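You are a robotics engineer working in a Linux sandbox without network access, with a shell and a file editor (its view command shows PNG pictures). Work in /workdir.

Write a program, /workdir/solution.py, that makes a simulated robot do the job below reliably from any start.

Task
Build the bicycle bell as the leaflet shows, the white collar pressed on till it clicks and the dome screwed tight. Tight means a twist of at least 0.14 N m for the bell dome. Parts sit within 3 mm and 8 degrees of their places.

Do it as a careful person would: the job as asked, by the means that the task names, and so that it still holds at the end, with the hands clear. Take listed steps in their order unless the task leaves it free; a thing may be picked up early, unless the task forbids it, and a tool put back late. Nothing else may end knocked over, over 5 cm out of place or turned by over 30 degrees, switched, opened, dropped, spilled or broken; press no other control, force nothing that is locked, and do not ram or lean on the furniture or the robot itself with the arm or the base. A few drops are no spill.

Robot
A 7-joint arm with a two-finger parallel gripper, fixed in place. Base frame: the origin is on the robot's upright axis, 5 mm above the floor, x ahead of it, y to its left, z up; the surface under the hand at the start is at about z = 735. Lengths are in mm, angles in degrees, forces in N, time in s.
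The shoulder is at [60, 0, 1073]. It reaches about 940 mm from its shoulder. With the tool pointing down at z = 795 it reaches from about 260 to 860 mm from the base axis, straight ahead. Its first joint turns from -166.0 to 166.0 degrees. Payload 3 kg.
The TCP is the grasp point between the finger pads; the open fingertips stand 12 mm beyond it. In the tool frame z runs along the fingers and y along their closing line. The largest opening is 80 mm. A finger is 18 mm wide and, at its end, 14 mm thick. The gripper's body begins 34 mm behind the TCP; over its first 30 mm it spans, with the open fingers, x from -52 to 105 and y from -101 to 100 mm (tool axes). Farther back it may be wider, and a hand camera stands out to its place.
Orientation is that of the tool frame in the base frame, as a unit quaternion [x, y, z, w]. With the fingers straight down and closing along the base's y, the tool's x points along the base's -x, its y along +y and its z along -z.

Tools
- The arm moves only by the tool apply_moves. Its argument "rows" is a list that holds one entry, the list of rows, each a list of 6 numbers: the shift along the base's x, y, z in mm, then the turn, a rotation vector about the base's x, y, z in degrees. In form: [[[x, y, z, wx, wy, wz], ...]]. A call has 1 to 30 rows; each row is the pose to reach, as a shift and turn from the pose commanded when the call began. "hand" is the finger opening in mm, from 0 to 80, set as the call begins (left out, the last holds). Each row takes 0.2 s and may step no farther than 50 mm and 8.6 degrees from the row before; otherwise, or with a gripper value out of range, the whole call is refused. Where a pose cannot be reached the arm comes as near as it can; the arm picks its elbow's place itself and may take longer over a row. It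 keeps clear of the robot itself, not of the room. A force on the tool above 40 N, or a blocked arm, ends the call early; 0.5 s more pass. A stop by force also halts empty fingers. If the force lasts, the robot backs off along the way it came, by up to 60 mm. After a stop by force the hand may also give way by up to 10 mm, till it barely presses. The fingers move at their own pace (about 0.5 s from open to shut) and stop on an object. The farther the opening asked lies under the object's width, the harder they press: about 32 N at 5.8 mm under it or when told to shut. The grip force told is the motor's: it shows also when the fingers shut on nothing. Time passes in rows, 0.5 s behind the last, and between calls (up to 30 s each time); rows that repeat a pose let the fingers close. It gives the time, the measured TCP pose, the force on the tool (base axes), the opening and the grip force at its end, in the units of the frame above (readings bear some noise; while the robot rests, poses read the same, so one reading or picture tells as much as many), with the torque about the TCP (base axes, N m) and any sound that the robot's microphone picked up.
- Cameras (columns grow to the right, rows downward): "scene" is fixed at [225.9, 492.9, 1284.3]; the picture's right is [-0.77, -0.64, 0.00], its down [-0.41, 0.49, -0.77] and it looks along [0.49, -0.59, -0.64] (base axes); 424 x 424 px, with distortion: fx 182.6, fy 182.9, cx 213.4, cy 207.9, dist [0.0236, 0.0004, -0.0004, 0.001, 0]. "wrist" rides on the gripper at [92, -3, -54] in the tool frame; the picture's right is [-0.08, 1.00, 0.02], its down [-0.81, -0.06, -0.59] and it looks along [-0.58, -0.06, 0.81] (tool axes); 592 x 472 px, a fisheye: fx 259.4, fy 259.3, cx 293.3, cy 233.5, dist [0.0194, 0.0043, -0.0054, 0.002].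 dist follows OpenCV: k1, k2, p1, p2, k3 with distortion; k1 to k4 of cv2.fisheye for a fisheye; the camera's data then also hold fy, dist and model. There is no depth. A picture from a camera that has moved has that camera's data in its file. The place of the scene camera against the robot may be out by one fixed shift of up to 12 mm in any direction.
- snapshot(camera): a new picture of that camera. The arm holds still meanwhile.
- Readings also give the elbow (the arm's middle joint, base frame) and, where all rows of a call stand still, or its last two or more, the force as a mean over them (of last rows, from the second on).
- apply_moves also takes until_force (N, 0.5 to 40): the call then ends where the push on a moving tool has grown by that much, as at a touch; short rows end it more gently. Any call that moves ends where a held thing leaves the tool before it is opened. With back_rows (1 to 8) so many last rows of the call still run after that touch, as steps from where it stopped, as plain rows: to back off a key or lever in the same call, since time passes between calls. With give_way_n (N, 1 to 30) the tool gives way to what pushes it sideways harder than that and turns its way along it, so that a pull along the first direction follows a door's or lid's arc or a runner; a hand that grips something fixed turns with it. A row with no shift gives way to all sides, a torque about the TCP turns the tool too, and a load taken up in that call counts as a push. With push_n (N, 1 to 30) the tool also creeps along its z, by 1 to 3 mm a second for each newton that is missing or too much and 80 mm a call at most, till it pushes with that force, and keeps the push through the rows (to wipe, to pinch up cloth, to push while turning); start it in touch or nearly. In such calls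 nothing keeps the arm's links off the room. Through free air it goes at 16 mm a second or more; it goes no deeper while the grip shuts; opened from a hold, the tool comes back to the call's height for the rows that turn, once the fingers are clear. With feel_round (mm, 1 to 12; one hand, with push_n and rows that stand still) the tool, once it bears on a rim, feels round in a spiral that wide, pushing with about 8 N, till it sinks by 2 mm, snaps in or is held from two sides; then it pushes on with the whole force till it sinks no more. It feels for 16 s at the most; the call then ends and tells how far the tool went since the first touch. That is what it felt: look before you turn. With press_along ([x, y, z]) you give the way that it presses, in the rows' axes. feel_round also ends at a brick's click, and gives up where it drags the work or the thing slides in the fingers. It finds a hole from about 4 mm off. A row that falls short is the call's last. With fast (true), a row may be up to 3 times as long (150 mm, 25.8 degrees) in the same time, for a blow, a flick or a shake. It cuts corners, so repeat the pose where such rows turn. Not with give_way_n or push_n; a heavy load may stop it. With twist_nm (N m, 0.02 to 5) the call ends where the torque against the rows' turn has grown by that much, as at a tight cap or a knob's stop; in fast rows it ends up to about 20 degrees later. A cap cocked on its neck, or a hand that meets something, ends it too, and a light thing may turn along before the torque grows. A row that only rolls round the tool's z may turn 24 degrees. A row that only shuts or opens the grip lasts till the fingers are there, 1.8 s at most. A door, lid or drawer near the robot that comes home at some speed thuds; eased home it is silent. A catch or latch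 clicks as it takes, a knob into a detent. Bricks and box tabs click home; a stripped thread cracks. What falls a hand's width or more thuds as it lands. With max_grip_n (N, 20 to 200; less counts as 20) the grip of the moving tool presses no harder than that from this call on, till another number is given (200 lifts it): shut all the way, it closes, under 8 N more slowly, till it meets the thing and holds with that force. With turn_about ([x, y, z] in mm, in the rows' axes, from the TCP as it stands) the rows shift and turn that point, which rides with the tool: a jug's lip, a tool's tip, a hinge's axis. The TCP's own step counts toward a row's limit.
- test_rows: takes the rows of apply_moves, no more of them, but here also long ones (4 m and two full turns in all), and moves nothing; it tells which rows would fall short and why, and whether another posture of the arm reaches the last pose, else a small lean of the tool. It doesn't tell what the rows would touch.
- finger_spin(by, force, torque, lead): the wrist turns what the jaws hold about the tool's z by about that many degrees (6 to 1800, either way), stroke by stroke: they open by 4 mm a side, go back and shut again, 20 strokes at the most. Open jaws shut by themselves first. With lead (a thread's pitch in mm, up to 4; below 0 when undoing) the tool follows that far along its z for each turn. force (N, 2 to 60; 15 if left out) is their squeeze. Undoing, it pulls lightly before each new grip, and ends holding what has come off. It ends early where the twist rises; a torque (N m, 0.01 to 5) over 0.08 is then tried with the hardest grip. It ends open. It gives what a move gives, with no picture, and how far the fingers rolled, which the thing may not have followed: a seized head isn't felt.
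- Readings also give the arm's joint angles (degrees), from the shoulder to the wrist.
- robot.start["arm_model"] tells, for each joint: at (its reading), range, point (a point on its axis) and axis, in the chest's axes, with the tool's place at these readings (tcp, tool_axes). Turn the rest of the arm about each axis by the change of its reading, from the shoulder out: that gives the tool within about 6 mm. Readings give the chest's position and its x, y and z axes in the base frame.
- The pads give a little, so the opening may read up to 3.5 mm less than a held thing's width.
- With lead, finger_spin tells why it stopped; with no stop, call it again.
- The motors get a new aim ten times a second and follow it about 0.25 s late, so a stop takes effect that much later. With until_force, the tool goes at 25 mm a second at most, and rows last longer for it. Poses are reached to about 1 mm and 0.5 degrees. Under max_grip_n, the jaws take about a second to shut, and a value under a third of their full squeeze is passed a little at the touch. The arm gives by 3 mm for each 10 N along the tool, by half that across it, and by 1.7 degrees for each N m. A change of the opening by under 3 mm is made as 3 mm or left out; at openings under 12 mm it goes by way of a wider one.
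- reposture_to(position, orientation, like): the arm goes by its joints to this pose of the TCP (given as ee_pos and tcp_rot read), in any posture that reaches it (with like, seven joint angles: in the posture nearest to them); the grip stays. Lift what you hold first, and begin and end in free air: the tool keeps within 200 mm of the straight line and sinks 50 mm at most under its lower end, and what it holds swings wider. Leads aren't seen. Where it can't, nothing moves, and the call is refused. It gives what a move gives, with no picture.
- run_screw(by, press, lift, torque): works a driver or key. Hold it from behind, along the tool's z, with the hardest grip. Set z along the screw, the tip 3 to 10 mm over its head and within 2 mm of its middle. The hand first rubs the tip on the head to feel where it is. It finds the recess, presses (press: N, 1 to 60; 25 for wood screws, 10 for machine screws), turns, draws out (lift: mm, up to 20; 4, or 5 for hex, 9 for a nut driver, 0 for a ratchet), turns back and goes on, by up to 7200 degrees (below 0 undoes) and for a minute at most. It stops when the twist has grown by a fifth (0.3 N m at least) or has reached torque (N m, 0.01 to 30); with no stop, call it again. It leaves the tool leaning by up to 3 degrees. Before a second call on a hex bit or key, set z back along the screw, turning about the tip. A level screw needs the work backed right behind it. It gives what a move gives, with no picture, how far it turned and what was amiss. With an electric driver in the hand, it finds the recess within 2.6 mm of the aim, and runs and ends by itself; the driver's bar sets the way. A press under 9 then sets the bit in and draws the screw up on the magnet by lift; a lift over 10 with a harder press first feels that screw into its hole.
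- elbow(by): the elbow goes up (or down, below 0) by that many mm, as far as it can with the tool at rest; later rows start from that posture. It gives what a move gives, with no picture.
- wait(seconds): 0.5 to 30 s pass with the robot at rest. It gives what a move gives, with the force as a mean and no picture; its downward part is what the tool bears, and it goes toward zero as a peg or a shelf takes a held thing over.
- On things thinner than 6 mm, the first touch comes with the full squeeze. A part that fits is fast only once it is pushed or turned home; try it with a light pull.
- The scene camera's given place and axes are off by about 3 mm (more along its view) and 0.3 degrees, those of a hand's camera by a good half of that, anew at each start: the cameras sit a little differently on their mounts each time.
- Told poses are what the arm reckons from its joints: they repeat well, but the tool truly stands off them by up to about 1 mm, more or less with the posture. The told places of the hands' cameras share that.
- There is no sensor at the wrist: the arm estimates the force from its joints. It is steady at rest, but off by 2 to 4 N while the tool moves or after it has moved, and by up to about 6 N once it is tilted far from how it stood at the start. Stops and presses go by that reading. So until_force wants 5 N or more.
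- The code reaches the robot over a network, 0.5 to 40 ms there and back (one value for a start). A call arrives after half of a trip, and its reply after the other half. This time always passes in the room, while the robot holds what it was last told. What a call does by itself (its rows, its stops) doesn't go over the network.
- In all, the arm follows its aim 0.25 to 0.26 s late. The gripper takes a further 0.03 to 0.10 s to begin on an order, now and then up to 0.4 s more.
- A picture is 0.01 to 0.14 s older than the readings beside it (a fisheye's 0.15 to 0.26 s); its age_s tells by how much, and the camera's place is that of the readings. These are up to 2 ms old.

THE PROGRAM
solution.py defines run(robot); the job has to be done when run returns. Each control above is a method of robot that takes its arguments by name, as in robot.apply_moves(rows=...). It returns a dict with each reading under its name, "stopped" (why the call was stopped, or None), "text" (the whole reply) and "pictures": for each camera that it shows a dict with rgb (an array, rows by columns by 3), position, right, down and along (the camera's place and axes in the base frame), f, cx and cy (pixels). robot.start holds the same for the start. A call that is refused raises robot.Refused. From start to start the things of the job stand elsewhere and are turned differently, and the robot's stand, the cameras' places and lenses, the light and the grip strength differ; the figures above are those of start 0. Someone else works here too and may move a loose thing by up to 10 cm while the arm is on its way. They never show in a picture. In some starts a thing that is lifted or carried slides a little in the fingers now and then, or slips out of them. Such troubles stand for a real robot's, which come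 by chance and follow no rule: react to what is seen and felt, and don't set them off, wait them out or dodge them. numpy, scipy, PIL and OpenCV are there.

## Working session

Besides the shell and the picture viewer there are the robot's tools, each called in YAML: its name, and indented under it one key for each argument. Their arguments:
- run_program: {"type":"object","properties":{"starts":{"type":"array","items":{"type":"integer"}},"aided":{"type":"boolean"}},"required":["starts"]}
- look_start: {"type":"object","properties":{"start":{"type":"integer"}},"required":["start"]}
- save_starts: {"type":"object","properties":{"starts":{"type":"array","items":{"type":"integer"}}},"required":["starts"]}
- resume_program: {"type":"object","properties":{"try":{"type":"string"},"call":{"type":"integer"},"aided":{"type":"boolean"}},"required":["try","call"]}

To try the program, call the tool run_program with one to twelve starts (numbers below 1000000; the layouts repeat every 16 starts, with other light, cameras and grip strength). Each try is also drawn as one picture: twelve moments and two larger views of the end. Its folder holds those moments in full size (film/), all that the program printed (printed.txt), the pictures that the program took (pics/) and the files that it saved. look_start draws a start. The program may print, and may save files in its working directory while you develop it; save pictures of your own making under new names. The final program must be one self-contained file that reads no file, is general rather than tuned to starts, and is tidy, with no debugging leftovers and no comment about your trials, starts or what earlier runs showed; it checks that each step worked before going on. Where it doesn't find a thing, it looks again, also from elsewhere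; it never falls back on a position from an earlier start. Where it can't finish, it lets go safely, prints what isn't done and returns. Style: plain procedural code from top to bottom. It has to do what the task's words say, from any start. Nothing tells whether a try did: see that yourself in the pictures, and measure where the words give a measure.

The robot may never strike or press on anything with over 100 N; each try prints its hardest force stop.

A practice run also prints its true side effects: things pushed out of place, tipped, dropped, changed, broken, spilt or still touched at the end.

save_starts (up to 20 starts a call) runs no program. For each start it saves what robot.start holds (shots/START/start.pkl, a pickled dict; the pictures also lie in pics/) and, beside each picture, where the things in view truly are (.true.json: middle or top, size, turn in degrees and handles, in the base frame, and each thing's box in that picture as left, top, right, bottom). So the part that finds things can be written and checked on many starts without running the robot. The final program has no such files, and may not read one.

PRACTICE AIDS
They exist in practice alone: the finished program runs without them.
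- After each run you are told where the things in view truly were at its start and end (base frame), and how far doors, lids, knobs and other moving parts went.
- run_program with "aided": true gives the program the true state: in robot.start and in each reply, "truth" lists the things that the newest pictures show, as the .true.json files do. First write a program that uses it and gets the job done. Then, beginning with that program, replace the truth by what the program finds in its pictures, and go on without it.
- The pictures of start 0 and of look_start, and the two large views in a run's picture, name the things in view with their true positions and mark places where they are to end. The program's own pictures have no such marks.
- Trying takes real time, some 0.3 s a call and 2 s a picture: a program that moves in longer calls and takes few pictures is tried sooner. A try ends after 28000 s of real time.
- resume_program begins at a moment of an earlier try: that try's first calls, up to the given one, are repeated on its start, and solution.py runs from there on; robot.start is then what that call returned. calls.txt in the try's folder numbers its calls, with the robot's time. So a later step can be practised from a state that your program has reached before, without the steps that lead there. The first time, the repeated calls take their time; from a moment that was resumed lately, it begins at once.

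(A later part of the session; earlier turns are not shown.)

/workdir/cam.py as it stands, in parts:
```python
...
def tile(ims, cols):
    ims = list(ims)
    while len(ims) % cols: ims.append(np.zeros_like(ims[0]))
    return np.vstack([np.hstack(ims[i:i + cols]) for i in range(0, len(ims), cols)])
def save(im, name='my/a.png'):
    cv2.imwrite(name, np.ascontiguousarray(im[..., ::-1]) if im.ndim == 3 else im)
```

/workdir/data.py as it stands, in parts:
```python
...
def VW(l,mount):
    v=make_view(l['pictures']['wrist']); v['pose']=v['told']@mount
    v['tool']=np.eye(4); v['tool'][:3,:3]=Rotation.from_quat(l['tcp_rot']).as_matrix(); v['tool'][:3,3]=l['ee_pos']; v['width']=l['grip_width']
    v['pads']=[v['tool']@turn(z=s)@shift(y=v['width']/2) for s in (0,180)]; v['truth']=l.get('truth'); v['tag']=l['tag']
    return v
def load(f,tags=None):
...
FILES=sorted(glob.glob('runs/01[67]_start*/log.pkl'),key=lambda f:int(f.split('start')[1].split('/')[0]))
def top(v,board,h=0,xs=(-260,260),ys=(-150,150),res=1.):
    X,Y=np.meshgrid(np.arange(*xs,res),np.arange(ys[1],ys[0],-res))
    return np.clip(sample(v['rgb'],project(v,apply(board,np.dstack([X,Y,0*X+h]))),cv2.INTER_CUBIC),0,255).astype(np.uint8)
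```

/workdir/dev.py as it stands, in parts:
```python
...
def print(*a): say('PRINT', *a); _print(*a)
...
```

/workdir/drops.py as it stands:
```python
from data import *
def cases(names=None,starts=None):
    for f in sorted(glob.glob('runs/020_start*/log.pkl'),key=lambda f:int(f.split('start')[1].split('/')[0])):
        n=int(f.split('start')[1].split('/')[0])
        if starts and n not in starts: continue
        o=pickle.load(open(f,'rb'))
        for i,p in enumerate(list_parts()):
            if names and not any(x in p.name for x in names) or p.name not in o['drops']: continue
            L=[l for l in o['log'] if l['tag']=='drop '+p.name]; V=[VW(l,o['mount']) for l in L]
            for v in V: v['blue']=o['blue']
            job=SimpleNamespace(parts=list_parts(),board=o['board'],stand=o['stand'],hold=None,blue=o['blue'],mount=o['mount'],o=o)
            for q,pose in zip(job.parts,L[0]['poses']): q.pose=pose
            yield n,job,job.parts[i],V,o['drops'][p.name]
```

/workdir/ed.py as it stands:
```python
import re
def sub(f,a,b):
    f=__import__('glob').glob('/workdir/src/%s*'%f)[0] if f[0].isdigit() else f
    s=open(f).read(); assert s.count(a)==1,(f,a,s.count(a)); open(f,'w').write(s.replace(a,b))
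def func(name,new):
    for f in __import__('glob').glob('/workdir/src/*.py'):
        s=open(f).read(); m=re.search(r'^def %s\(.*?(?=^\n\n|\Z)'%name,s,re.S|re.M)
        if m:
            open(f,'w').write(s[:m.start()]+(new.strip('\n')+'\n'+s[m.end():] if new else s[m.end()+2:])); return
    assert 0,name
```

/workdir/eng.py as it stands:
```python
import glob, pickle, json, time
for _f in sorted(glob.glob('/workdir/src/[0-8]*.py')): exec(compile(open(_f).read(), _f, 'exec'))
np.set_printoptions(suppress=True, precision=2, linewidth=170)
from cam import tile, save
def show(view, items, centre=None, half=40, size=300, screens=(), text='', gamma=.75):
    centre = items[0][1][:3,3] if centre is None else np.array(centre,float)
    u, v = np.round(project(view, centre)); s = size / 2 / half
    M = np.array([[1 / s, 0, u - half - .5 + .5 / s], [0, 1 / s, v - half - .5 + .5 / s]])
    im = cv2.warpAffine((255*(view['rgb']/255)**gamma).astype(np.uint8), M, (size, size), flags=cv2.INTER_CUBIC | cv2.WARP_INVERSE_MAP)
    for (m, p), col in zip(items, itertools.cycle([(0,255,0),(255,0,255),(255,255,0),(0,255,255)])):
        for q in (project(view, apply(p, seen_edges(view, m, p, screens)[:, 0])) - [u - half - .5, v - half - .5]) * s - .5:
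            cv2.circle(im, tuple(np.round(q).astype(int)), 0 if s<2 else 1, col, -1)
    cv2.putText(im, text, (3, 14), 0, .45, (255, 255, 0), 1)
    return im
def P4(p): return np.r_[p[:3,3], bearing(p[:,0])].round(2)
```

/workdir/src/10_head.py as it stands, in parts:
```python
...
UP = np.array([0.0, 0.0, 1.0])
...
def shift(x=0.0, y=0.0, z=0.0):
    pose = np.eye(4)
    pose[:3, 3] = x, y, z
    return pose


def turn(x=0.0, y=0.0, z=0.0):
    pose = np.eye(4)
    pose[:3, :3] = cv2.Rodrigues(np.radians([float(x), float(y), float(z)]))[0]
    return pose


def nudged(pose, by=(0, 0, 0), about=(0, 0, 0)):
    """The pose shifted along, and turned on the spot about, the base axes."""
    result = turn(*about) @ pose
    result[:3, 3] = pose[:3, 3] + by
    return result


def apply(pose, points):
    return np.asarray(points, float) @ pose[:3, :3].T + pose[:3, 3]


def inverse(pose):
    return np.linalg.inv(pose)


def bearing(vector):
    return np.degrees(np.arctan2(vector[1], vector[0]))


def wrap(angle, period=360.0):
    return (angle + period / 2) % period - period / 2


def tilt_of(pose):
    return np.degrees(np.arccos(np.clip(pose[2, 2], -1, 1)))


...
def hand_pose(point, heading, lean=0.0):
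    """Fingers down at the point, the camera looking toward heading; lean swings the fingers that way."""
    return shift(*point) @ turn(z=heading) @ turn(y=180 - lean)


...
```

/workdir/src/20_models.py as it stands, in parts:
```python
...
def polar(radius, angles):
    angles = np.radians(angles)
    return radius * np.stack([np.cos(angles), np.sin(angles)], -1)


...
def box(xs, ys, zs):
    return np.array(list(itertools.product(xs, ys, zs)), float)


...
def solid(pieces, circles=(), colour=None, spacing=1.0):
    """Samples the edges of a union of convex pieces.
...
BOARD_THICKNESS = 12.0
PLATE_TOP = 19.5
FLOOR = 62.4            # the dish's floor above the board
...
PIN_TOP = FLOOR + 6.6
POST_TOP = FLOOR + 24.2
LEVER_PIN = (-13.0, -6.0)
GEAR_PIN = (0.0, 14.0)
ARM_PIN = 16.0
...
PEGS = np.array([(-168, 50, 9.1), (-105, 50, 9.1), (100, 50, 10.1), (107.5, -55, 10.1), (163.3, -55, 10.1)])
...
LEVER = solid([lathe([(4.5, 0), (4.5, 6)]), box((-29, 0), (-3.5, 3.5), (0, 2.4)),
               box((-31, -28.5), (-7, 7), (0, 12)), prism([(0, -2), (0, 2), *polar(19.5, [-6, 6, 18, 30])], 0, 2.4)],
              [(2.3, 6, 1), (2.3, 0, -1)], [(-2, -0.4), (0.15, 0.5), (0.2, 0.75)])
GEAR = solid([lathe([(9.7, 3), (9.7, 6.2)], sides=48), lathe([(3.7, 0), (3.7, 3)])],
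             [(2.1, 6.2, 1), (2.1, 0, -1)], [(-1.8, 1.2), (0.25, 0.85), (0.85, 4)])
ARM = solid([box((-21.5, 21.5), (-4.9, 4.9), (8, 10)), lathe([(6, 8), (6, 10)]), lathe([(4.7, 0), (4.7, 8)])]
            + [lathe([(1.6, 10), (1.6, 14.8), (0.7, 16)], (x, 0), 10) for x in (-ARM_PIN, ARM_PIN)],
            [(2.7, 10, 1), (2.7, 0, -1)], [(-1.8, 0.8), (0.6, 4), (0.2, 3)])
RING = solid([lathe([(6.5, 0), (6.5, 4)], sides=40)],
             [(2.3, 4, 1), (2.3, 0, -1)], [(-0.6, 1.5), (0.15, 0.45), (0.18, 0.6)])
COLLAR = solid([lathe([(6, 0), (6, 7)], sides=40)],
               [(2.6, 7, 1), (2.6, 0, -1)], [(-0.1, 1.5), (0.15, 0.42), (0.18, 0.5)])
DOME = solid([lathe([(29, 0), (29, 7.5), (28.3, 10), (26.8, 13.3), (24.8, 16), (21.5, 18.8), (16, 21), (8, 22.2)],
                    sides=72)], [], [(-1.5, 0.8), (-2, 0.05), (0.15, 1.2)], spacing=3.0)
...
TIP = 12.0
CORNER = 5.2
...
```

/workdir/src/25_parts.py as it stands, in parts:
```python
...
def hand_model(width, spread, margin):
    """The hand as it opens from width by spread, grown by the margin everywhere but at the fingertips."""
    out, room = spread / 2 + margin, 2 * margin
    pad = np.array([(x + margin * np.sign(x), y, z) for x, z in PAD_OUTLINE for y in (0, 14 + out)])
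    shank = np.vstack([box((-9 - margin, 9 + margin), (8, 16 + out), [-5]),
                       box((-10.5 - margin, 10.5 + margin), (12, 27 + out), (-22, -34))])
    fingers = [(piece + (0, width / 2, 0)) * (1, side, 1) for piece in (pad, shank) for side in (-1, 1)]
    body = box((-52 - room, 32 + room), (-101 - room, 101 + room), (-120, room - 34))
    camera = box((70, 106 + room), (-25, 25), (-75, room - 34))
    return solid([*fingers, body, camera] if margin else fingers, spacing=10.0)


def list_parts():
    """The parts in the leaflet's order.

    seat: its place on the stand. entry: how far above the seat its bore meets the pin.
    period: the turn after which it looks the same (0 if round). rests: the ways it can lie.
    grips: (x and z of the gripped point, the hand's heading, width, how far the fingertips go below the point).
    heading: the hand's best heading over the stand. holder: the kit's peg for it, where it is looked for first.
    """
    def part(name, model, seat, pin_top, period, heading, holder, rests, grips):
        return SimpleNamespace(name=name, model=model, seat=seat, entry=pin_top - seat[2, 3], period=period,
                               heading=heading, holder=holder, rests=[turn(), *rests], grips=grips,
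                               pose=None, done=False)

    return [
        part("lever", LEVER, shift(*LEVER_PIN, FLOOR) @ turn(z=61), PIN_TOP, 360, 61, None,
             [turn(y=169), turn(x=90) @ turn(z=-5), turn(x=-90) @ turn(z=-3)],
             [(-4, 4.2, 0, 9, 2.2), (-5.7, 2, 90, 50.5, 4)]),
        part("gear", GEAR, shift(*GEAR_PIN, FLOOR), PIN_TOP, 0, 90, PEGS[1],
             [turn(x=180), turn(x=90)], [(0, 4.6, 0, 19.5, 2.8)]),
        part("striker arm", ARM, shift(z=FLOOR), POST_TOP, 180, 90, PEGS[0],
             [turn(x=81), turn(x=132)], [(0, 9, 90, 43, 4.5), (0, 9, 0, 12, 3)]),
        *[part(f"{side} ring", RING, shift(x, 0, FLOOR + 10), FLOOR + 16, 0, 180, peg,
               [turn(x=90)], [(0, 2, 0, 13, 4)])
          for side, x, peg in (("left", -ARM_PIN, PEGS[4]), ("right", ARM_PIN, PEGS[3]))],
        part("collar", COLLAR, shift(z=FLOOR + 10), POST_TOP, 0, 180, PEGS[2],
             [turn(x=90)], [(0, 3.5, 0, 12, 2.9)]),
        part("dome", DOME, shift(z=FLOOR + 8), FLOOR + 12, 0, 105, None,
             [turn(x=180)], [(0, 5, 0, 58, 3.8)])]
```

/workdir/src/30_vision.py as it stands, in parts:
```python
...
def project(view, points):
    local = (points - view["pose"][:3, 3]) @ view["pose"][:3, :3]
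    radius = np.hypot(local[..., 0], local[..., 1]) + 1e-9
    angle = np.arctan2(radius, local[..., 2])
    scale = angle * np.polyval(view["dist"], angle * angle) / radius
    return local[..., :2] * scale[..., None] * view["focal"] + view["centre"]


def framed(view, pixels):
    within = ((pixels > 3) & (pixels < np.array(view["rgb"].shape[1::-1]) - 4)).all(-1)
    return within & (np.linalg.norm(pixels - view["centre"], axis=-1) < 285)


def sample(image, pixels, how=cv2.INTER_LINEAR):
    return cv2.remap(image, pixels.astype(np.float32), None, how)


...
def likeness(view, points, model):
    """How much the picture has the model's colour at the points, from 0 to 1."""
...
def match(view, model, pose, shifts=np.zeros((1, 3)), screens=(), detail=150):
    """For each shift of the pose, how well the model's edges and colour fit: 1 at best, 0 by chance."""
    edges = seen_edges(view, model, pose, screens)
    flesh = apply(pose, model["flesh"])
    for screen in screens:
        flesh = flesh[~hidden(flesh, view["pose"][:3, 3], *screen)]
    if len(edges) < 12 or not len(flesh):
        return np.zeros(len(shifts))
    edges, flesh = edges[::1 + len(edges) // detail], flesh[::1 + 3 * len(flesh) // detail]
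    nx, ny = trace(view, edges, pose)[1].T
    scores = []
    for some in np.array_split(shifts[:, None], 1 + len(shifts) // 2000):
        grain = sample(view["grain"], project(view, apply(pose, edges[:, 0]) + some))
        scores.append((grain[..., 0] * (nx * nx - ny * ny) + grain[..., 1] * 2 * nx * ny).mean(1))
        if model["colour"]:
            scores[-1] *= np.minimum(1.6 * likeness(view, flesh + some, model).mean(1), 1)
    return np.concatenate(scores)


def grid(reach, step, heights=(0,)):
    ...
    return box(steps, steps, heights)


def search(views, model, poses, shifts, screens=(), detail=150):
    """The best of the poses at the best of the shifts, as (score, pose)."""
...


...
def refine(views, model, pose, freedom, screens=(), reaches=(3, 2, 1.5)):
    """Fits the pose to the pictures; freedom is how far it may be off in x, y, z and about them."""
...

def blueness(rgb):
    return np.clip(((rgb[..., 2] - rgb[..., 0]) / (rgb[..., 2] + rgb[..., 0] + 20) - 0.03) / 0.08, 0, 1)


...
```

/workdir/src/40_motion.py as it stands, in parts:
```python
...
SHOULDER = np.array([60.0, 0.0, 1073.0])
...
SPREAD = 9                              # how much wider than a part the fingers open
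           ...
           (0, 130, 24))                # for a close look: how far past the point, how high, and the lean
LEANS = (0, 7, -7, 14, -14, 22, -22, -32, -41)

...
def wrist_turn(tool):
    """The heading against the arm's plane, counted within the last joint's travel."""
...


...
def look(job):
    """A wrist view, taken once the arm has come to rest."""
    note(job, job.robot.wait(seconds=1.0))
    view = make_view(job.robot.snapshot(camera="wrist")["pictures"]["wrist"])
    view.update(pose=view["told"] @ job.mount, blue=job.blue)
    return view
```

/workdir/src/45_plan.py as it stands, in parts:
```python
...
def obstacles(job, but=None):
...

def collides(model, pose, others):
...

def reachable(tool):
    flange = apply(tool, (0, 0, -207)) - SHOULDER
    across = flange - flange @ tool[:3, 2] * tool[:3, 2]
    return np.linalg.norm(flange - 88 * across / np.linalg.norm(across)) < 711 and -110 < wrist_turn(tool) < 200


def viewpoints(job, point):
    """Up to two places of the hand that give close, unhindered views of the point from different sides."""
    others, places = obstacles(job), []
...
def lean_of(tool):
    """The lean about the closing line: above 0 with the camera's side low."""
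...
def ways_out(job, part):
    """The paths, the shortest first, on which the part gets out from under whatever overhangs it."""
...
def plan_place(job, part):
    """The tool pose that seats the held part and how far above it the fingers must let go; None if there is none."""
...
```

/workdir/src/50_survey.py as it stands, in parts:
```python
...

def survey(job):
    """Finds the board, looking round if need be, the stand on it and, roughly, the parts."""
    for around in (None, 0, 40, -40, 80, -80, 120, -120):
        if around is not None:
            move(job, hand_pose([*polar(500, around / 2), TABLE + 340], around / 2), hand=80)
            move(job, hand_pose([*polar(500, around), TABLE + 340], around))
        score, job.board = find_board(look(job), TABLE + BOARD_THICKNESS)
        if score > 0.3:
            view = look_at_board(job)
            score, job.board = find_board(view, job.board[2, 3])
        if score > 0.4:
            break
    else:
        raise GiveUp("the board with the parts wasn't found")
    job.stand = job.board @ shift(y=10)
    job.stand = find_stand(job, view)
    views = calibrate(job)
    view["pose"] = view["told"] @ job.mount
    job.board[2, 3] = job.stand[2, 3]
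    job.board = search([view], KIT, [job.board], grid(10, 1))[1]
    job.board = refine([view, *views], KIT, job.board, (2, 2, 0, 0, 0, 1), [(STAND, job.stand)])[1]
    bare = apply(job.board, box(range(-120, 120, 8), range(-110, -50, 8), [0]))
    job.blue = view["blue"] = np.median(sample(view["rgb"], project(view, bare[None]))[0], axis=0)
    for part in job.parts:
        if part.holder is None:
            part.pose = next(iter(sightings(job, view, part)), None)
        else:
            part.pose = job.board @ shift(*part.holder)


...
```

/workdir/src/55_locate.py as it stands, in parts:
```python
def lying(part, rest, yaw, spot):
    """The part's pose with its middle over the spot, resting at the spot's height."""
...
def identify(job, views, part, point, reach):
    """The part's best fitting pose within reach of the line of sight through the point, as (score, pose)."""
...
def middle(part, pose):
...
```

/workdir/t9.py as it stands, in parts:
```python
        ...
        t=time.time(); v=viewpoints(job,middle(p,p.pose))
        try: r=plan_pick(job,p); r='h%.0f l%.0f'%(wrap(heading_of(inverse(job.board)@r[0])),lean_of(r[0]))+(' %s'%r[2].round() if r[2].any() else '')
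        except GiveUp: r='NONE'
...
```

View /workdir/my/a.png

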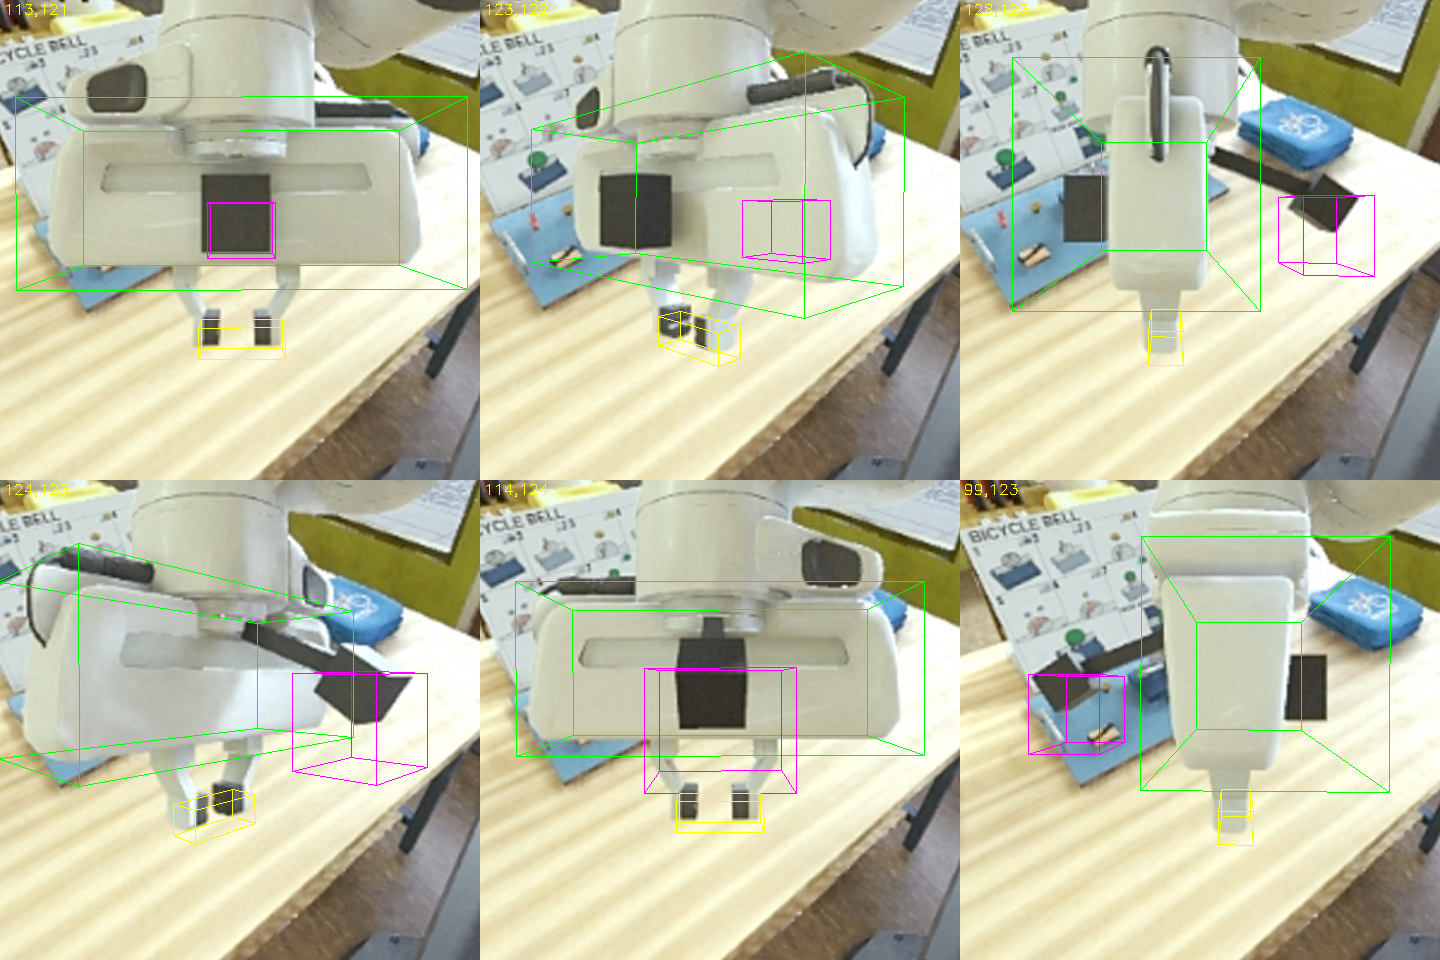

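```bash
cd /workdir
python3 - <<'E'
from ed import *
sub('25','''    body = box((-52 - room, 32 + room), (-101 - room, 101 + room), (-120, room - 34))
    camera = box((70, 106 + room), (-25, 25), (-75, room - 34))
    return solid([*fingers, body, camera] if margin else fingers, spacing=10.0)
''','''    body = [(piece[:, None] + box(*[(-room, room)] * 3)).reshape(-1, 3) for piece in HAND_BODY]
    return solid(fingers + body if margin else fingers, spacing=10.0)
''')
s=open('src/20_models.py').read().rstrip('\n')+'''
HAND_BODY = [np.vstack([box((-21, 21), (-101, 101), [-34]), box((-32, 32), (-103, 103), [-105])]),
             box((-52, 0), (-16, 16), (-80, -42)), box((-55, 70), (-101, 101), (-200, -105)),
             np.array([(x, y, z) for x, z in ((96, -45), (108, -65), (85, -85), (25, -100), (25, -85), (72, -56))
                       for y in (-20, 20)])]


'''
open('src/20_models.py','w').write(s)
func('list_parts','''
def list_parts():
    """The parts in the leaflet's order.

    seat: its place on the stand. entry: how far above the seat its bore meets the pin.
    period: the turn after which it looks the same (0 if round). heading: the hand's best heading over the stand.
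    holder: the kit's peg for it, where it is looked for first. rests: the ways it can lie on a flat face.
    grips, the best first: (x and z of the gripped point, closing axis, width, the fingertips' depth under the point).
    """
    def part(name, model, seat, pin_top, period, heading, holder, rests, grips):
        return SimpleNamespace(name=name, model=model, seat=seat, entry=pin_top - seat[2, 3], period=period,
                               heading=heading, holder=holder, rests=[turn(), *rests], grips=grips,
                               pose=None, done=False)

    return [
        part("lever", LEVER, shift(*LEVER_PIN, FLOOR) @ turn(z=61), PIN_TOP, 360, 61, None,
             [turn(y=169), turn(x=90) @ turn(z=-5), turn(x=-90) @ turn(z=-3)],
             [(-4, 4.2, 1, 9, 2.2), (-5.7, 2, 0, 50.5, 4), (-29.7, 6, 1, 14, 4), (0, 3, 2, 6, 4)]),
        part("gear", GEAR, shift(*GEAR_PIN, FLOOR), PIN_TOP, 0, 90, PEGS[1],
             [turn(x=180), turn(x=90)], [(0, 4.6, 1, 19.5, 2.8), (0, 3.1, 2, 6.2, 2)]),
        part("striker arm", ARM, shift(z=FLOOR), POST_TOP, 180, 90, PEGS[0],
             [turn(x=76), turn(x=132)],
             [(0, 9, 0, 43, 4.5), (0, 9, 1, 12, 3), (16, 9, 1, 9.8, 3), (-16, 9, 1, 9.8, 3), (0, 5, 2, 10, 4)]),
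        *[part(f"{side} ring", RING, shift(x, 0, FLOOR + 10), FLOOR + 16, 0, 180, peg,
               [turn(x=90)], [(0, 2, 1, 13, 4), (0, 2, 2, 4, 3)])
          for side, x, peg in (("left", -ARM_PIN, PEGS[4]), ("right", ARM_PIN, PEGS[3]))],
        part("collar", COLLAR, shift(z=FLOOR + 10), POST_TOP, 0, 180, PEGS[2],
             [turn(x=90)], [(0, 3.5, 1, 12, 2.9), (0, 3.5, 2, 7, 3), (0, 5.5, 1, 12, 1)]),
        part("dome", DOME, shift(z=FLOOR + 8), FLOOR + 12, 0, 105, None,
             [turn(x=180)], [(0, 5, 1, 58, 3.8)])]
''')
sub('40','LEANS = (0, 7, -7, 14, -14, 22, -22, -32, -41)','LEANS = (0, 7, -7, 14, -14, 22, -22, 29, -30, -38, -45)')
func('reachable','''
def reachable(tool):
    flange = apply(tool, (0, 0, -207)) - SHOULDER
    across = flange - flange @ tool[:3, 2] * tool[:3, 2]
    outward = tool[:3, 2] @ [*polar(1, bearing(flange)), 0.6]
    return (np.linalg.norm(flange - 88 * across / np.linalg.norm(across)) < 711 and outward < 0.55
            and -110 < wrist_turn(tool) < 200)
''')
func('plan_pick','''
def grip_choices(job, part):
    """Yields every way to take the part, as (cost, tool pose, grip)."""
    floor = apply(part.pose, part.model["corners"])[:, 2].min()
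    target = wrist_turn(job.stand @ hand_pose((0, 0, 0), part.heading))
    for rank, grip in enumerate(part.grips):
        x, z, axis, _, depth = grip
        point = apply(part.pose, (x, 0, z))
        tips = sorted({point[2] - depth, max(point[2] - depth, floor + 0.8)})
        spins = [0] if part.period or axis == 2 else range(0, 180, 10)
        for spin, side, lean in itertools.product(spins, (1, -1), LEANS):
            closing = side * (part.pose @ turn(z=spin))[:3, axis]
            if abs(closing[2]) > 0.35:
                continue
            hand = turn(z=bearing(closing) - 90) @ turn(x=np.degrees(closing[2]))
            slant = lean_of(inverse(part.pose) @ hand @ turn(y=180 - lean))
            cost = (3 * min(abs(wrap(slant - other)) for other in (*LEANS, -70)) * (abs(slant - lean) > 20)
                    + abs(lean) + 100 * abs(closing[2]) + 20 * rank)
            corner = (8.9 - CORNER) * np.clip(lean / 30, -1, 1)
            for (shallow, tip), aside in itertools.product(enumerate(tips), (0, -3, 3)):
                tool = (shift(*point[:2], tip + CORNER) @ hand @ shift(x=aside) @ turn(y=180 - lean)
                        @ shift(-corner, 0, CORNER - TIP))
                yield cost + 5 * shallow + 10 * abs(aside) + 0.03 * abs(wrist_turn(tool) - target), tool, grip


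def plan_pick(job, part):
    """The best grip that the hand has reach and room for: (tool pose, grip, opening, shift before lifting) or None."""
    others, paths = obstacles(job, part), ways_out(job, part)
    choices = [(cost + extra, tool, grip, spread, margin) for cost, tool, grip in grip_choices(job, part)
               if reachable(tool) for extra, spread, margin in ((0, SPREAD, 3), (6, SPREAD, 1), (30, 4, 0.5))]
    for _, tool, grip, spread, margin in sorted(choices, key=lambda choice: choice[0]):
        width = grip[3]
        if is_clear(hand_model(width, spread, margin), tool, np.outer((-0.3, 12, 25, 45, 70), UP), others):
            for path in paths:
                if is_clear(hand_model(width, 0, 0.5), tool, path, others):
                    return tool, grip, width + spread, path[-1][:2]
    return None
''')
sub('45','''def reachable(tool):''','''def is_clear(model, pose, shifts, others):
    return not any(collides(model, nudged(pose, by), others) for by in shifts)


def reachable(tool):''')
E
cat > t13.py <<'E'
from data import *
import sys
rng=np.random.default_rng(int(sys.argv[1])); O=[pickle.load(open(f,'rb'))['stand'] for f in FILES] if not glob.glob('my/stands.pkl') else pickle.load(open('my/stands.pkl','rb'))
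pickle.dump(O,open('my/stands.pkl','wb'))
def scene(k,i):
    job=SimpleNamespace(parts=list_parts(),board=O[k]@shift(y=-10),stand=O[k],hold=None,clutter=[])
    for j,p in enumerate(job.parts):
        if j<i: p.pose=job.stand@p.seat; p.done=True
        elif p.holder is not None: p.pose=job.board@shift(*p.holder)
    return job,job.parts[i]
def landing(job,p):
    home=np.array(p.holder[:2] if p.holder is not None else (-158,-55) if p.name=='lever' else (170,50))
    while 1:
        xy=home+(np.array([0,10])-home)*rng.uniform(0,1)+rng.normal(0,25,2)
        z=PLATE_TOP if abs(xy[0])<59 and abs(xy[1]-10)<42 else 0 if abs(xy[1])<120 else -12
        r=0 if rng.random()<.6 else rng.integers(len(p.rests))
        p.pose=lying(p,p.rests[r],rng.uniform(0,360),apply(job.board,(*xy,z)))
        if not collides(p.model,nudged(p.pose,.1*UP),obstacles(job,p)): return xy,z,r
if __name__=='__main__':
  for i in (0,1,2,3,5,6):
    bad=[]; T=[]
    for _ in range(25):
        k=rng.integers(len(O)); job,p=scene(k,i); xy,z,r=landing(job,p); t=time.time()
        if plan_pick(job,p) is None: bad.append((*xy.round().astype(int).tolist(),int(z),int(r)))
        T.append(time.time()-t)
    print(p.name,len(bad),bad,'%.1f %.1f'%(np.mean(T),max(T)))
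E
export OMP_NUM_THREADS=1 OPENBLAS_NUM_THREADS=1; (python3 t13.py 1 > my/o1 & python3 t13.py 2 > my/o2; wait); cat my/o1 my/o2
```

```text
lever 8 [(0, -26, 19, 0), (-13, 8, 19, 0), (-72, -21, 0, 2), (-5, 16, 19, 0), (-27, -4, 19, 0), (-53, -9, 19, 0), (1, 32, 19, 0), (-17, 35, 19, 1)] 0.4 1.1
gear 11 [(-6, 23, 19, 0), (-42, -18, 19, 0), (-3, -27, 19, 2), (-9, -10, 19, 0), (-10, 28, 19, 0), (-2, 16, 19, 0), (-18, 34, 19, 0), (-26, 37, 19, 0), (-16, -8, 19, 0), (6, 1, 19, 0), (13, -8, 19, 1)] 1.6 5.7
striker arm 9 [(18, -20, 19, 0), (10, 37, 19, 1), (-4, 23, 19, 1), (-122, 33, 0, 1), (-152, 8, 0, 2), (-58, -11, 19, 0), (-26, 35, 19, 0), (-98, 3, 0, 1), (-18, 14, 19, 0)] 0.3 1.0
left ring 8 [(73, -4, 0, 1), (39, -11, 19, 1), (-6, 44, 19, 0), (11, 1, 19, 1), (19, 25, 19, 0), (4, -13, 19, 0), (5, 8, 19, 0), (-12, -30, 19, 0)] 1.3 6.5
collar 14 [(-1, -6, 19, 0), (21, -8, 19, 0), (70, 24, 0, 1), (-19, 18, 19, 1), (67, -11, 0, 0), (10, -4, 19, 1), (9, 28, 19, 0), (32, -4, 19, 0), (-2, 23, 19, 0), (9, -6, 19, 0), (0, -2, 19, 0), (-2, 47, 19, 1), (22, 20, 19, 0), (40, 72, 0, 1)] 3.2 7.3
dome 0 [] 0.4 1.6
lever 6 [(-179, -27, 0, 2), (28, -16, 19, 0), (-87, -43, 0, 2), (0, 16, 19, 0), (1, 4, 19, 0), (-39, -6, 19, 2)] 0.3 0.8
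gear 9 [(-29, 19, 19, 1), (-31, 29, 19, 2), (31, 28, 19, 0), (-26, 29, 19, 1), (-14, -5, 19, 1), (-75, 44, 0, 2), (-38, 34, 19, 0), (-25, 5, 19, 0), (19, -19, 19, 2)] 1.2 5.1
striker arm 14 [(-32, 42, 19, 0), (-188, 59, 0, 2), (-10, -13, 19, 0), (-32, 17, 19, 1), (-9, -6, 19, 1), (-6, 34, 19, 0), (-36, 34, 19, 0), (-83, 38, 0, 0), (8, 8, 19, 0), (-117, 87, 0, 0), (-97, 6, 0, 2), (-91, 21, 0, 2), (-93, 5, 0, 1), (-17, 17, 19, 0)] 0.4 1.3
left ring 4 [(22, 14, 19, 0), (16, -16, 19, 0), (-10, 21, 19, 0), (16, -14, 19, 0)] 1.4 5.5
collar 11 [(35, -24, 19, 1), (12, 13, 19, 0), (-7, 21, 19, 0), (15, 0, 19, 0), (31, 20, 19, 0), (20, -13, 19, 0), (22, 24, 19, 0), (8, 12, 19, 1), (19, 35, 19, 0), (-15, 11, 19, 0), (13, 11, 19, 0)] 3.1 7.6
dome 0 [] 0.5 2.2
```

```bash
cd /workdir && cat > t14.py <<'E'
from t13 import *
for k in range(len(O)):
    job,p=scene(k,2); s=''
    for yaw in range(0,180,12):
        p.pose=job.board@shift(*p.holder)@turn(z=yaw); r=plan_pick(job,p)
        if r:
            job.hold=inverse(r[0])@p.pose; job.width=r[1][3]; q=plan_place(job,p)
        s+=' %d/%.0f%s'%(r[1][3],lean_of(r[0]),'' if q else '!') if r else ' NONE'
    print(FILES[k][14:-8],'%.0f'%np.hypot(*p.pose[:2,3]),s.replace('43/','').replace('-0','0'))
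E
python3 t14.py 1
```

```text
0 846  0 0 0 0 0 0 0 0 0 0 0 0 0 0 0
1 792  0 0 0 0 0 0 0 0 0 0 0 0 0 0 0
2 885  22 22 22 22 22 NONE 12/-30! 12/22 12/22 12/22 12/22 12/22 12/22 -38! 29
3 874  22 14 14 14 14 14 12/-22 12/22 12/14 12/14 12/14 12/14 12/14 -30! 22
4 815  0 0 0 0 0 0 0 0 0 0 0 0 0 0 0
5 834  7 7 7 7 7 7 7 -14 12/7 12/7 14 7 7 7 7
6 852  7 7 7 7 7 7 7 7 14 12/7 12/7 -22 14 7 7
7 871  7 7 7 7 7 12/14 12/14 12/14 12/7 12/7 12/7 12/7 -22 14 14
8 797  0 0 0 0 0 0 0 0 0 0 0 0 0 0 0
9 797  0 0 0 0 0 0 0 0 0 0 0 0 0 0 0
10 851  0 0 0 0 0 0 0 0 0 0 0 0 0 0 0
12 843  0 0 0 0 0 0 0 0 0 0 0 0 0 0 0
13 816  0 0 0 0 0 0 0 0 0 0 0 0 0 0 0
14 863  14 14 14 14 14 14 12/14 12/14 22 12/14 12/7 12/14 12/14 14 14
```

```bash
cd /workdir && python3 - <<'E'
from ed import *
func('make_view','''
def edge_map(tone, faint):
    """For each pixel, the edge's doubled direction as a vector that is 1 long where the edge is plain."""
    gx, gy = (cv2.Sobel(tone, cv2.CV_32F, dx, 1 - dx) / 8 for dx in (1, 0))
    xx, xy, yy = (gx * gx).sum(2), (gx * gy).sum(2), (gy * gy).sum(2)
    return np.dstack([xx - yy, 2 * xy]) / (xx + yy + faint ** 2)[..., None]


def make_view(picture):
    """A wrist picture with its told camera pose, and a sharp and a soft map of its edges."""
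    told = np.eye(4)
    told[:3] = np.transpose([picture[key] for key in ("right", "down", "along", "position")])
    rgb = np.asarray(picture["rgb"], np.float32)
    tone = cv2.GaussianBlur(16 * np.sqrt(rgb + 8), (0, 0), 0.7)
    return {"told": told, "pose": told, "rgb": rgb, "tone": tone,
            "sharp": edge_map(tone, 5), "soft": edge_map(cv2.GaussianBlur(tone, (0, 0), 1.8), 3.5),
            "focal": np.array([picture["f"], picture["fy"]]), "centre": np.array([picture["cx"], picture["cy"]]),
            "dist": np.r_[np.asarray(picture["dist"])[::-1], 1.0]}
''')
sub('30','''        grain = sample(view["grain"], project''','''        grain = sample(view["soft" if model is GEAR else "sharp"], project''')
sub('30','''def blueness(rgb):''','''def rate_poses(view, model, turns, places):
    """A quick and tolerant score for each of many poses, from the outline and the colour."""
    edges = model["edges"][::1 + len(model["edges"]) // 150]
    eyes = np.einsum("nc,ncd->nd", view["pose"][:3, 3] - places, turns)
    facing = np.einsum("mkc,nmc->knm", edges[:, 2:], eyes[:, None] - edges[:, 0]) > 0
    outline = facing[0] != facing[1]
    points, further, flesh = (some @ turns.transpose(0, 2, 1) + places[:, None]
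                              for some in (edges[:, 0], edges[:, 0] + edges[:, 1], model["flesh"]))
    pixels = project(view, points)
    ny, nx = np.moveaxis((project(view, further) - pixels) * [-1, 1], -1, 0)
    grain = sample(view["soft"], pixels)
    fit = (grain[..., 0] * (nx * nx - ny * ny) + grain[..., 1] * 2 * nx * ny) / (nx * nx + ny * ny + 1e-9)
    return (0.3 + (fit * outline).sum(1) / (outline.sum(1) + 1)) * likeness(view, flesh, model).mean(1)


def search_freely(views, model, point, screens):
    """The best pose near the point, however it is turned, as (score, pose); found by climbing from random poses."""
    random = np.random.default_rng(0)
    centre, size = model["flesh"].mean(0), np.ptp(model["corners"][:, 0])
    turns, middles = Rotation.random(4000, random_state=0).as_matrix(), random.normal(point, size / 8, (4000, 3))
    family = 1
    for keep, width in zip(np.geomspace(120, 8, 24).astype(int), np.geomspace(1, 0.08, 24)):
        scores = sum(rate_poses(view, model, turns, middles - turns @ centre) for view in views).reshape(-1, family)
        best = np.argsort(-scores.max(1))[:keep]
        best, family = best * family + scores.argmax(1)[best], 20
        changes = width * random.normal(0, [0.6, 0.2, 0.2, 3, 3, 3], (keep, family, 6))
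        changes = (changes * np.linspace(0, 1.2, family)[:, None]).reshape(-1, 6)
        turns = turns[best.repeat(family)] @ Rotation.from_rotvec(changes[:, :3]).as_matrix()
        middles = middles[best.repeat(family)] + changes[:, 3:]
    fits = []
    for rotation, place in zip(turns[::family], middles[::family]):
        pose = shift(*place - rotation @ centre)
        pose[:3, :3] = rotation
        fits.append(refine(views, model, pose, (2, 2, 2, 10, 10, 10), screens))
    return max(fits, key=lambda fit: fit[0])


def blueness(rgb):''')
E
cat > t15.py <<'E'
from drops import *
import sys
ims=[]
for n,job,p,V,t in cases(sys.argv[1:]):
    c=np.array(t['centre'],float); t0=time.time()
    if len(V)<2: continue
    sc,pose=identify(job,V[1:],p,c,5+np.ptp(p.model['corners'][:,0])/6); t1=time.time()
    fr=search_freely(V[1:],p.model,c+[3,-3,3],obstacles(job)[:2])
    print('%d %s tilt %d: close %.2f d%.0f t%.0f free %.2f d%.0f t%.0f (%.0fs)'%(n,p.name,t['tilt'],sc,np.linalg.norm(middle(p,pose)-c),tilt_of(pose),fr[0],np.linalg.norm(middle(p,fr[1])-c),tilt_of(fr[1]),time.time()-t1))
E
export OMP_NUM_THREADS=1 OPENBLAS_NUM_THREADS=1; (python3 t15.py lever > my/o1 & python3 t15.py gear arm > my/o2; wait); cat my/o1; sort -k2,2 -s my/o2
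```

```text
1 lever tilt 0: close 0.61 d4 t0 free 0.61 d5 t4 (2s)
3 lever tilt 72: close 0.27 d6 t90 free 0.60 d4 t70 (2s)
4 lever tilt 90: close 0.21 d16 t90 free 0.55 d4 t91 (2s)
5 lever tilt 0: close 0.55 d3 t0 free 0.51 d4 t5 (2s)
6 lever tilt 0: close 0.60 d3 t0 free 0.62 d3 t5 (2s)
8 lever tilt 0: close 0.65 d2 t0 free 0.65 d4 t3 (2s)
9 lever tilt 12: close 0.35 d2 t0 free 0.48 d4 t14 (2s)
10 lever tilt 47: close 0.24 d8 t0 free 0.54 d3 t43 (2s)
12 lever tilt 0: close 0.53 d3 t0 free 0.57 d4 t4 (2s)
13 lever tilt 90: close 0.51 d4 t90 free 0.57 d3 t91 (2s)
1 gear tilt 0: close 1.03 d1 t0 free 0.91 d1 t10 (2s)
3 gear tilt 6: close 0.79 d1 t0 free 0.69 d1 t162 (2s)
4 gear tilt 0: close 0.93 d1 t0 free 0.82 d1 t3 (2s)
5 gear tilt 180: close 0.53 d1 t0 free 0.37 d5 t143 (2s)
6 gear tilt 0: close 0.93 d2 t0 free 0.82 d1 t9 (2s)
8 gear tilt 0: close 0.88 d2 t0 free 0.89 d3 t2 (2s)
9 gear tilt 0: close 0.83 d1 t0 free 0.83 d1 t8 (2s)
10 gear tilt 180: close 0.76 d1 t0 free 0.66 d1 t180 (2s)
12 gear tilt 0: close 0.88 d1 t0 free 0.88 d2 t8 (2s)
13 gear tilt 0: close 0.67 d1 t0 free 0.78 d1 t6 (2s)
1 striker arm tilt 0: close 0.59 d1 t0 free 0.65 d0 t21 (2s)
3 striker arm tilt 0: close 0.73 d0 t0 free 0.61 d2 t150 (2s)
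4 striker arm tilt 0: close 0.84 d1 t0 free 0.61 d1 t165 (2s)
5 striker arm tilt 0: close 0.69 d2 t0 free 0.57 d2 t12 (2s)
6 striker arm tilt 0: close 0.82 d2 t0 free 0.62 d1 t21 (2s)
8 striker arm tilt 0: close 0.70 d3 t0 free 0.60 d2 t22 (2s)
9 striker arm tilt 74: close 0.00 d15 t76 free 0.21 d34 t119 (2s)
10 striker arm tilt 74: close 0.41 d14 t132 free 0.41 d2 t40 (1s)
12 striker arm tilt 90: close 0.32 d6 t0 free 0.58 d2 t91 (2s)
13 striker arm tilt 131: close 0.61 d1 t132 free 0.68 d1 t132 (2s)
```

```bash
cd /workdir && cat > t16.py <<'E'
from drops import *
import eng
e=GEAR['edges']; r=np.hypot(*e[:,0,:2].T); print(len(e)); GEAR['edges']=e[(r<2.5)|(r>5)]
for n,job,p,V,t in cases(['gear']):
    c=np.array(t['centre'],float); s='%d tilt %d'%(n,t['tilt']); S=obstacles(job)[:2]
    sc,pose=identify(job,V[1:],p,c,8)
    for rest in (turn(),turn(x=180)):
        q=search(V[1:],GEAR,[lying(p,rest,0,pose[:3,3]-(6.2*UP if pose[2,2]<0 else 0))],grid(4,.5),S)[1]
        a,q=refine(V[1:],GEAR,q,(2,2,0,0,0,0),S); b,q2=refine(V[1:],GEAR,q,(2,2,4,0,0,0),S)
        s+=' | %.2f dz %.1f %.2f'%(a,q2[2,3]-q[2,3],b)
    for v in V[1:]:
        R=[]
        for rad in (3.5,6.5):
            g=sample(v['tone'],project(v,q[:3,3]+np.c_[polar(rad,np.arange(0,360,10)),np.zeros(36)])[None])[0].mean(1)
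            R.append(np.linalg.norm(np.fft.rfft(g)[3:])/26)
        s+='  rough %.1f/%.1f'%tuple(R)
    print(s)
E
python3 t16.py
```

```text
372
1 tilt 0 | 0.91 dz 0.1 0.91 | 0.86 dz 1.6 0.85  rough 0.5/0.9  rough 0.5/0.6
3 tilt 6 | 0.79 dz 0.1 0.79 | 0.76 dz -0.1 0.75  rough 0.6/1.3  rough 0.6/1.3
4 tilt 0 | 0.81 dz 0.2 0.82 | 0.73 dz 0.7 0.76  rough 1.2/1.0  rough 1.3/1.6
5 tilt 180 | 0.66 dz -0.8 0.68 | 0.69 dz -0.2 0.70  rough 2.6/3.5  rough 1.8/2.1
6 tilt 0 | 0.81 dz 0.2 0.81 | 0.78 dz 1.0 0.80  rough 0.7/1.0  rough 0.6/0.7
8 tilt 0 | 0.89 dz 0.6 0.89 | 0.79 dz 1.2 0.82  rough 1.2/1.9  rough 1.4/1.6
9 tilt 0 | 0.83 dz 0.5 0.83 | 0.72 dz 1.8 0.75  rough 0.4/0.8  rough 0.7/1.0
10 tilt 180 | 0.76 dz -0.4 0.78 | 0.82 dz 0.1 0.82  rough 2.1/1.3  rough 2.9/1.3
12 tilt 0 | 0.88 dz 0.1 0.88 | 0.79 dz 1.6 0.84  rough 1.0/1.0  rough 1.0/1.0
13 tilt 0 | 0.75 dz 0.6 0.75 | 0.68 dz 1.0 0.69  rough 0.9/1.2  rough 0.7/14.7
```

```bash
cd /workdir && python3 - <<'E'
from ed import *
sub('20','''ARM = solid(''','''GEAR["edges"] = GEAR["edges"][abs(np.hypot(*GEAR["edges"][:, 0, :2].T) - 3.7) > 1]  # the pinion hardly shows
ARM = solid(''')
func('likeness','''
def tint(view, pixels):
    red, green, blue = np.moveaxis(np.log((sample(view["rgb"], pixels) + 8) / (view["blue"] + 8)), -1, 0)
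    return np.stack([(red + green + blue) / 3, red - green, (red + green) / 2 - blue], -1)


def likeness(view, points, model):
    """How much the picture has the model's colour at the points, from 0 to 1."""
    pixels = project(view, points)
    colour, (low, high) = tint(view, pixels), np.transpose(model["colour"])
    margin = np.minimum(colour - low, high - colour) / (0.3, 0.12, 0.15)
    return np.clip(1 + margin, 0, 1).prod(-1) * framed(view, pixels)
''')
sub('50','''def survey(job):''','''def find_clutter(job, view):
    """Large things beside the board, as columns of points: whatever hasn't the table's colour."""
    xs, ys = np.arange(-540, 541, 10), np.arange(-300, 121, 10)
    spots = box(xs, ys, [-BOARD_THICKNESS]).reshape(len(xs), -1, 3)
    colour = tint(view, project(view, apply(job.board, spots)))
    beyond = (np.abs(spots[..., :2]) - (230, 120)).max(-1)
    table = np.median(colour[(beyond > 20) & (beyond < 70)], axis=0)
    odd = (np.linalg.norm((colour - table) * (0.4, 1, 1), axis=-1) > 0.55) & (beyond > 20)
    odd = cv2.morphologyEx(odd.astype(np.uint8), cv2.MORPH_OPEN, np.ones((8, 8))) > 0
    columns = spots[::2, ::2][odd[::2, ::2]][:, None] + np.outer(range(0, 101, 20), UP)
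    return {"edges": columns.reshape(-1, 1, 3), "planes": []}


def survey(job):''')
E
cat > wide.py <<'E'
from data import *
def wides(pat='runs/0*_start*/log.pkl'):
    for f in sorted(glob.glob(pat)):
        if int(f[5:8])<16: continue
        c=f.replace('log.pkl','wide.pkl')
        if not glob.glob(c):
            o=pickle.load(open(f,'rb')); S=[l for l in o['log'] if l['tag']=='survey']; l=S[1] if len(S)>1 else S[0]
            pickle.dump(dict(l=l,mount=o['mount'],stand=o['stand'],board=o.get('board',o['stand']@shift(y=-10))),open(c,'wb'))
        o=pickle.load(open(c,'rb')); v=VW(o['l'],o['mount'])
        job=SimpleNamespace(parts=list_parts(),board=o['board'],stand=o['stand'],hold=None,mount=o['mount'])
        job.blue=v['blue']=np.median(sample(v['rgb'],project(v,apply(job.board,box(range(-120,120,8),range(-110,-50,8),[0])))[None])[0],0)
        job.clutter=find_clutter(job,v)
        yield f[5:-8].replace('_start','/'),job,v
if __name__=='__main__':
    ims=[]
    for n,job,v in wides():
        im=top(v,job.board,-12,(-550,550),(-310,150),4.)
        for x,y,z in job.clutter['edges'][:,0]: cv2.circle(im,(int((x+550)/4),int((150-y)/4)),1,(255,0,0),-1)
        cv2.putText(im,n,(100,110),0,.4,(0,0,0),1); ims.append(im)
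    save(tile(ims,5))
E
python3 wide.py
```

```text
(no output)
```

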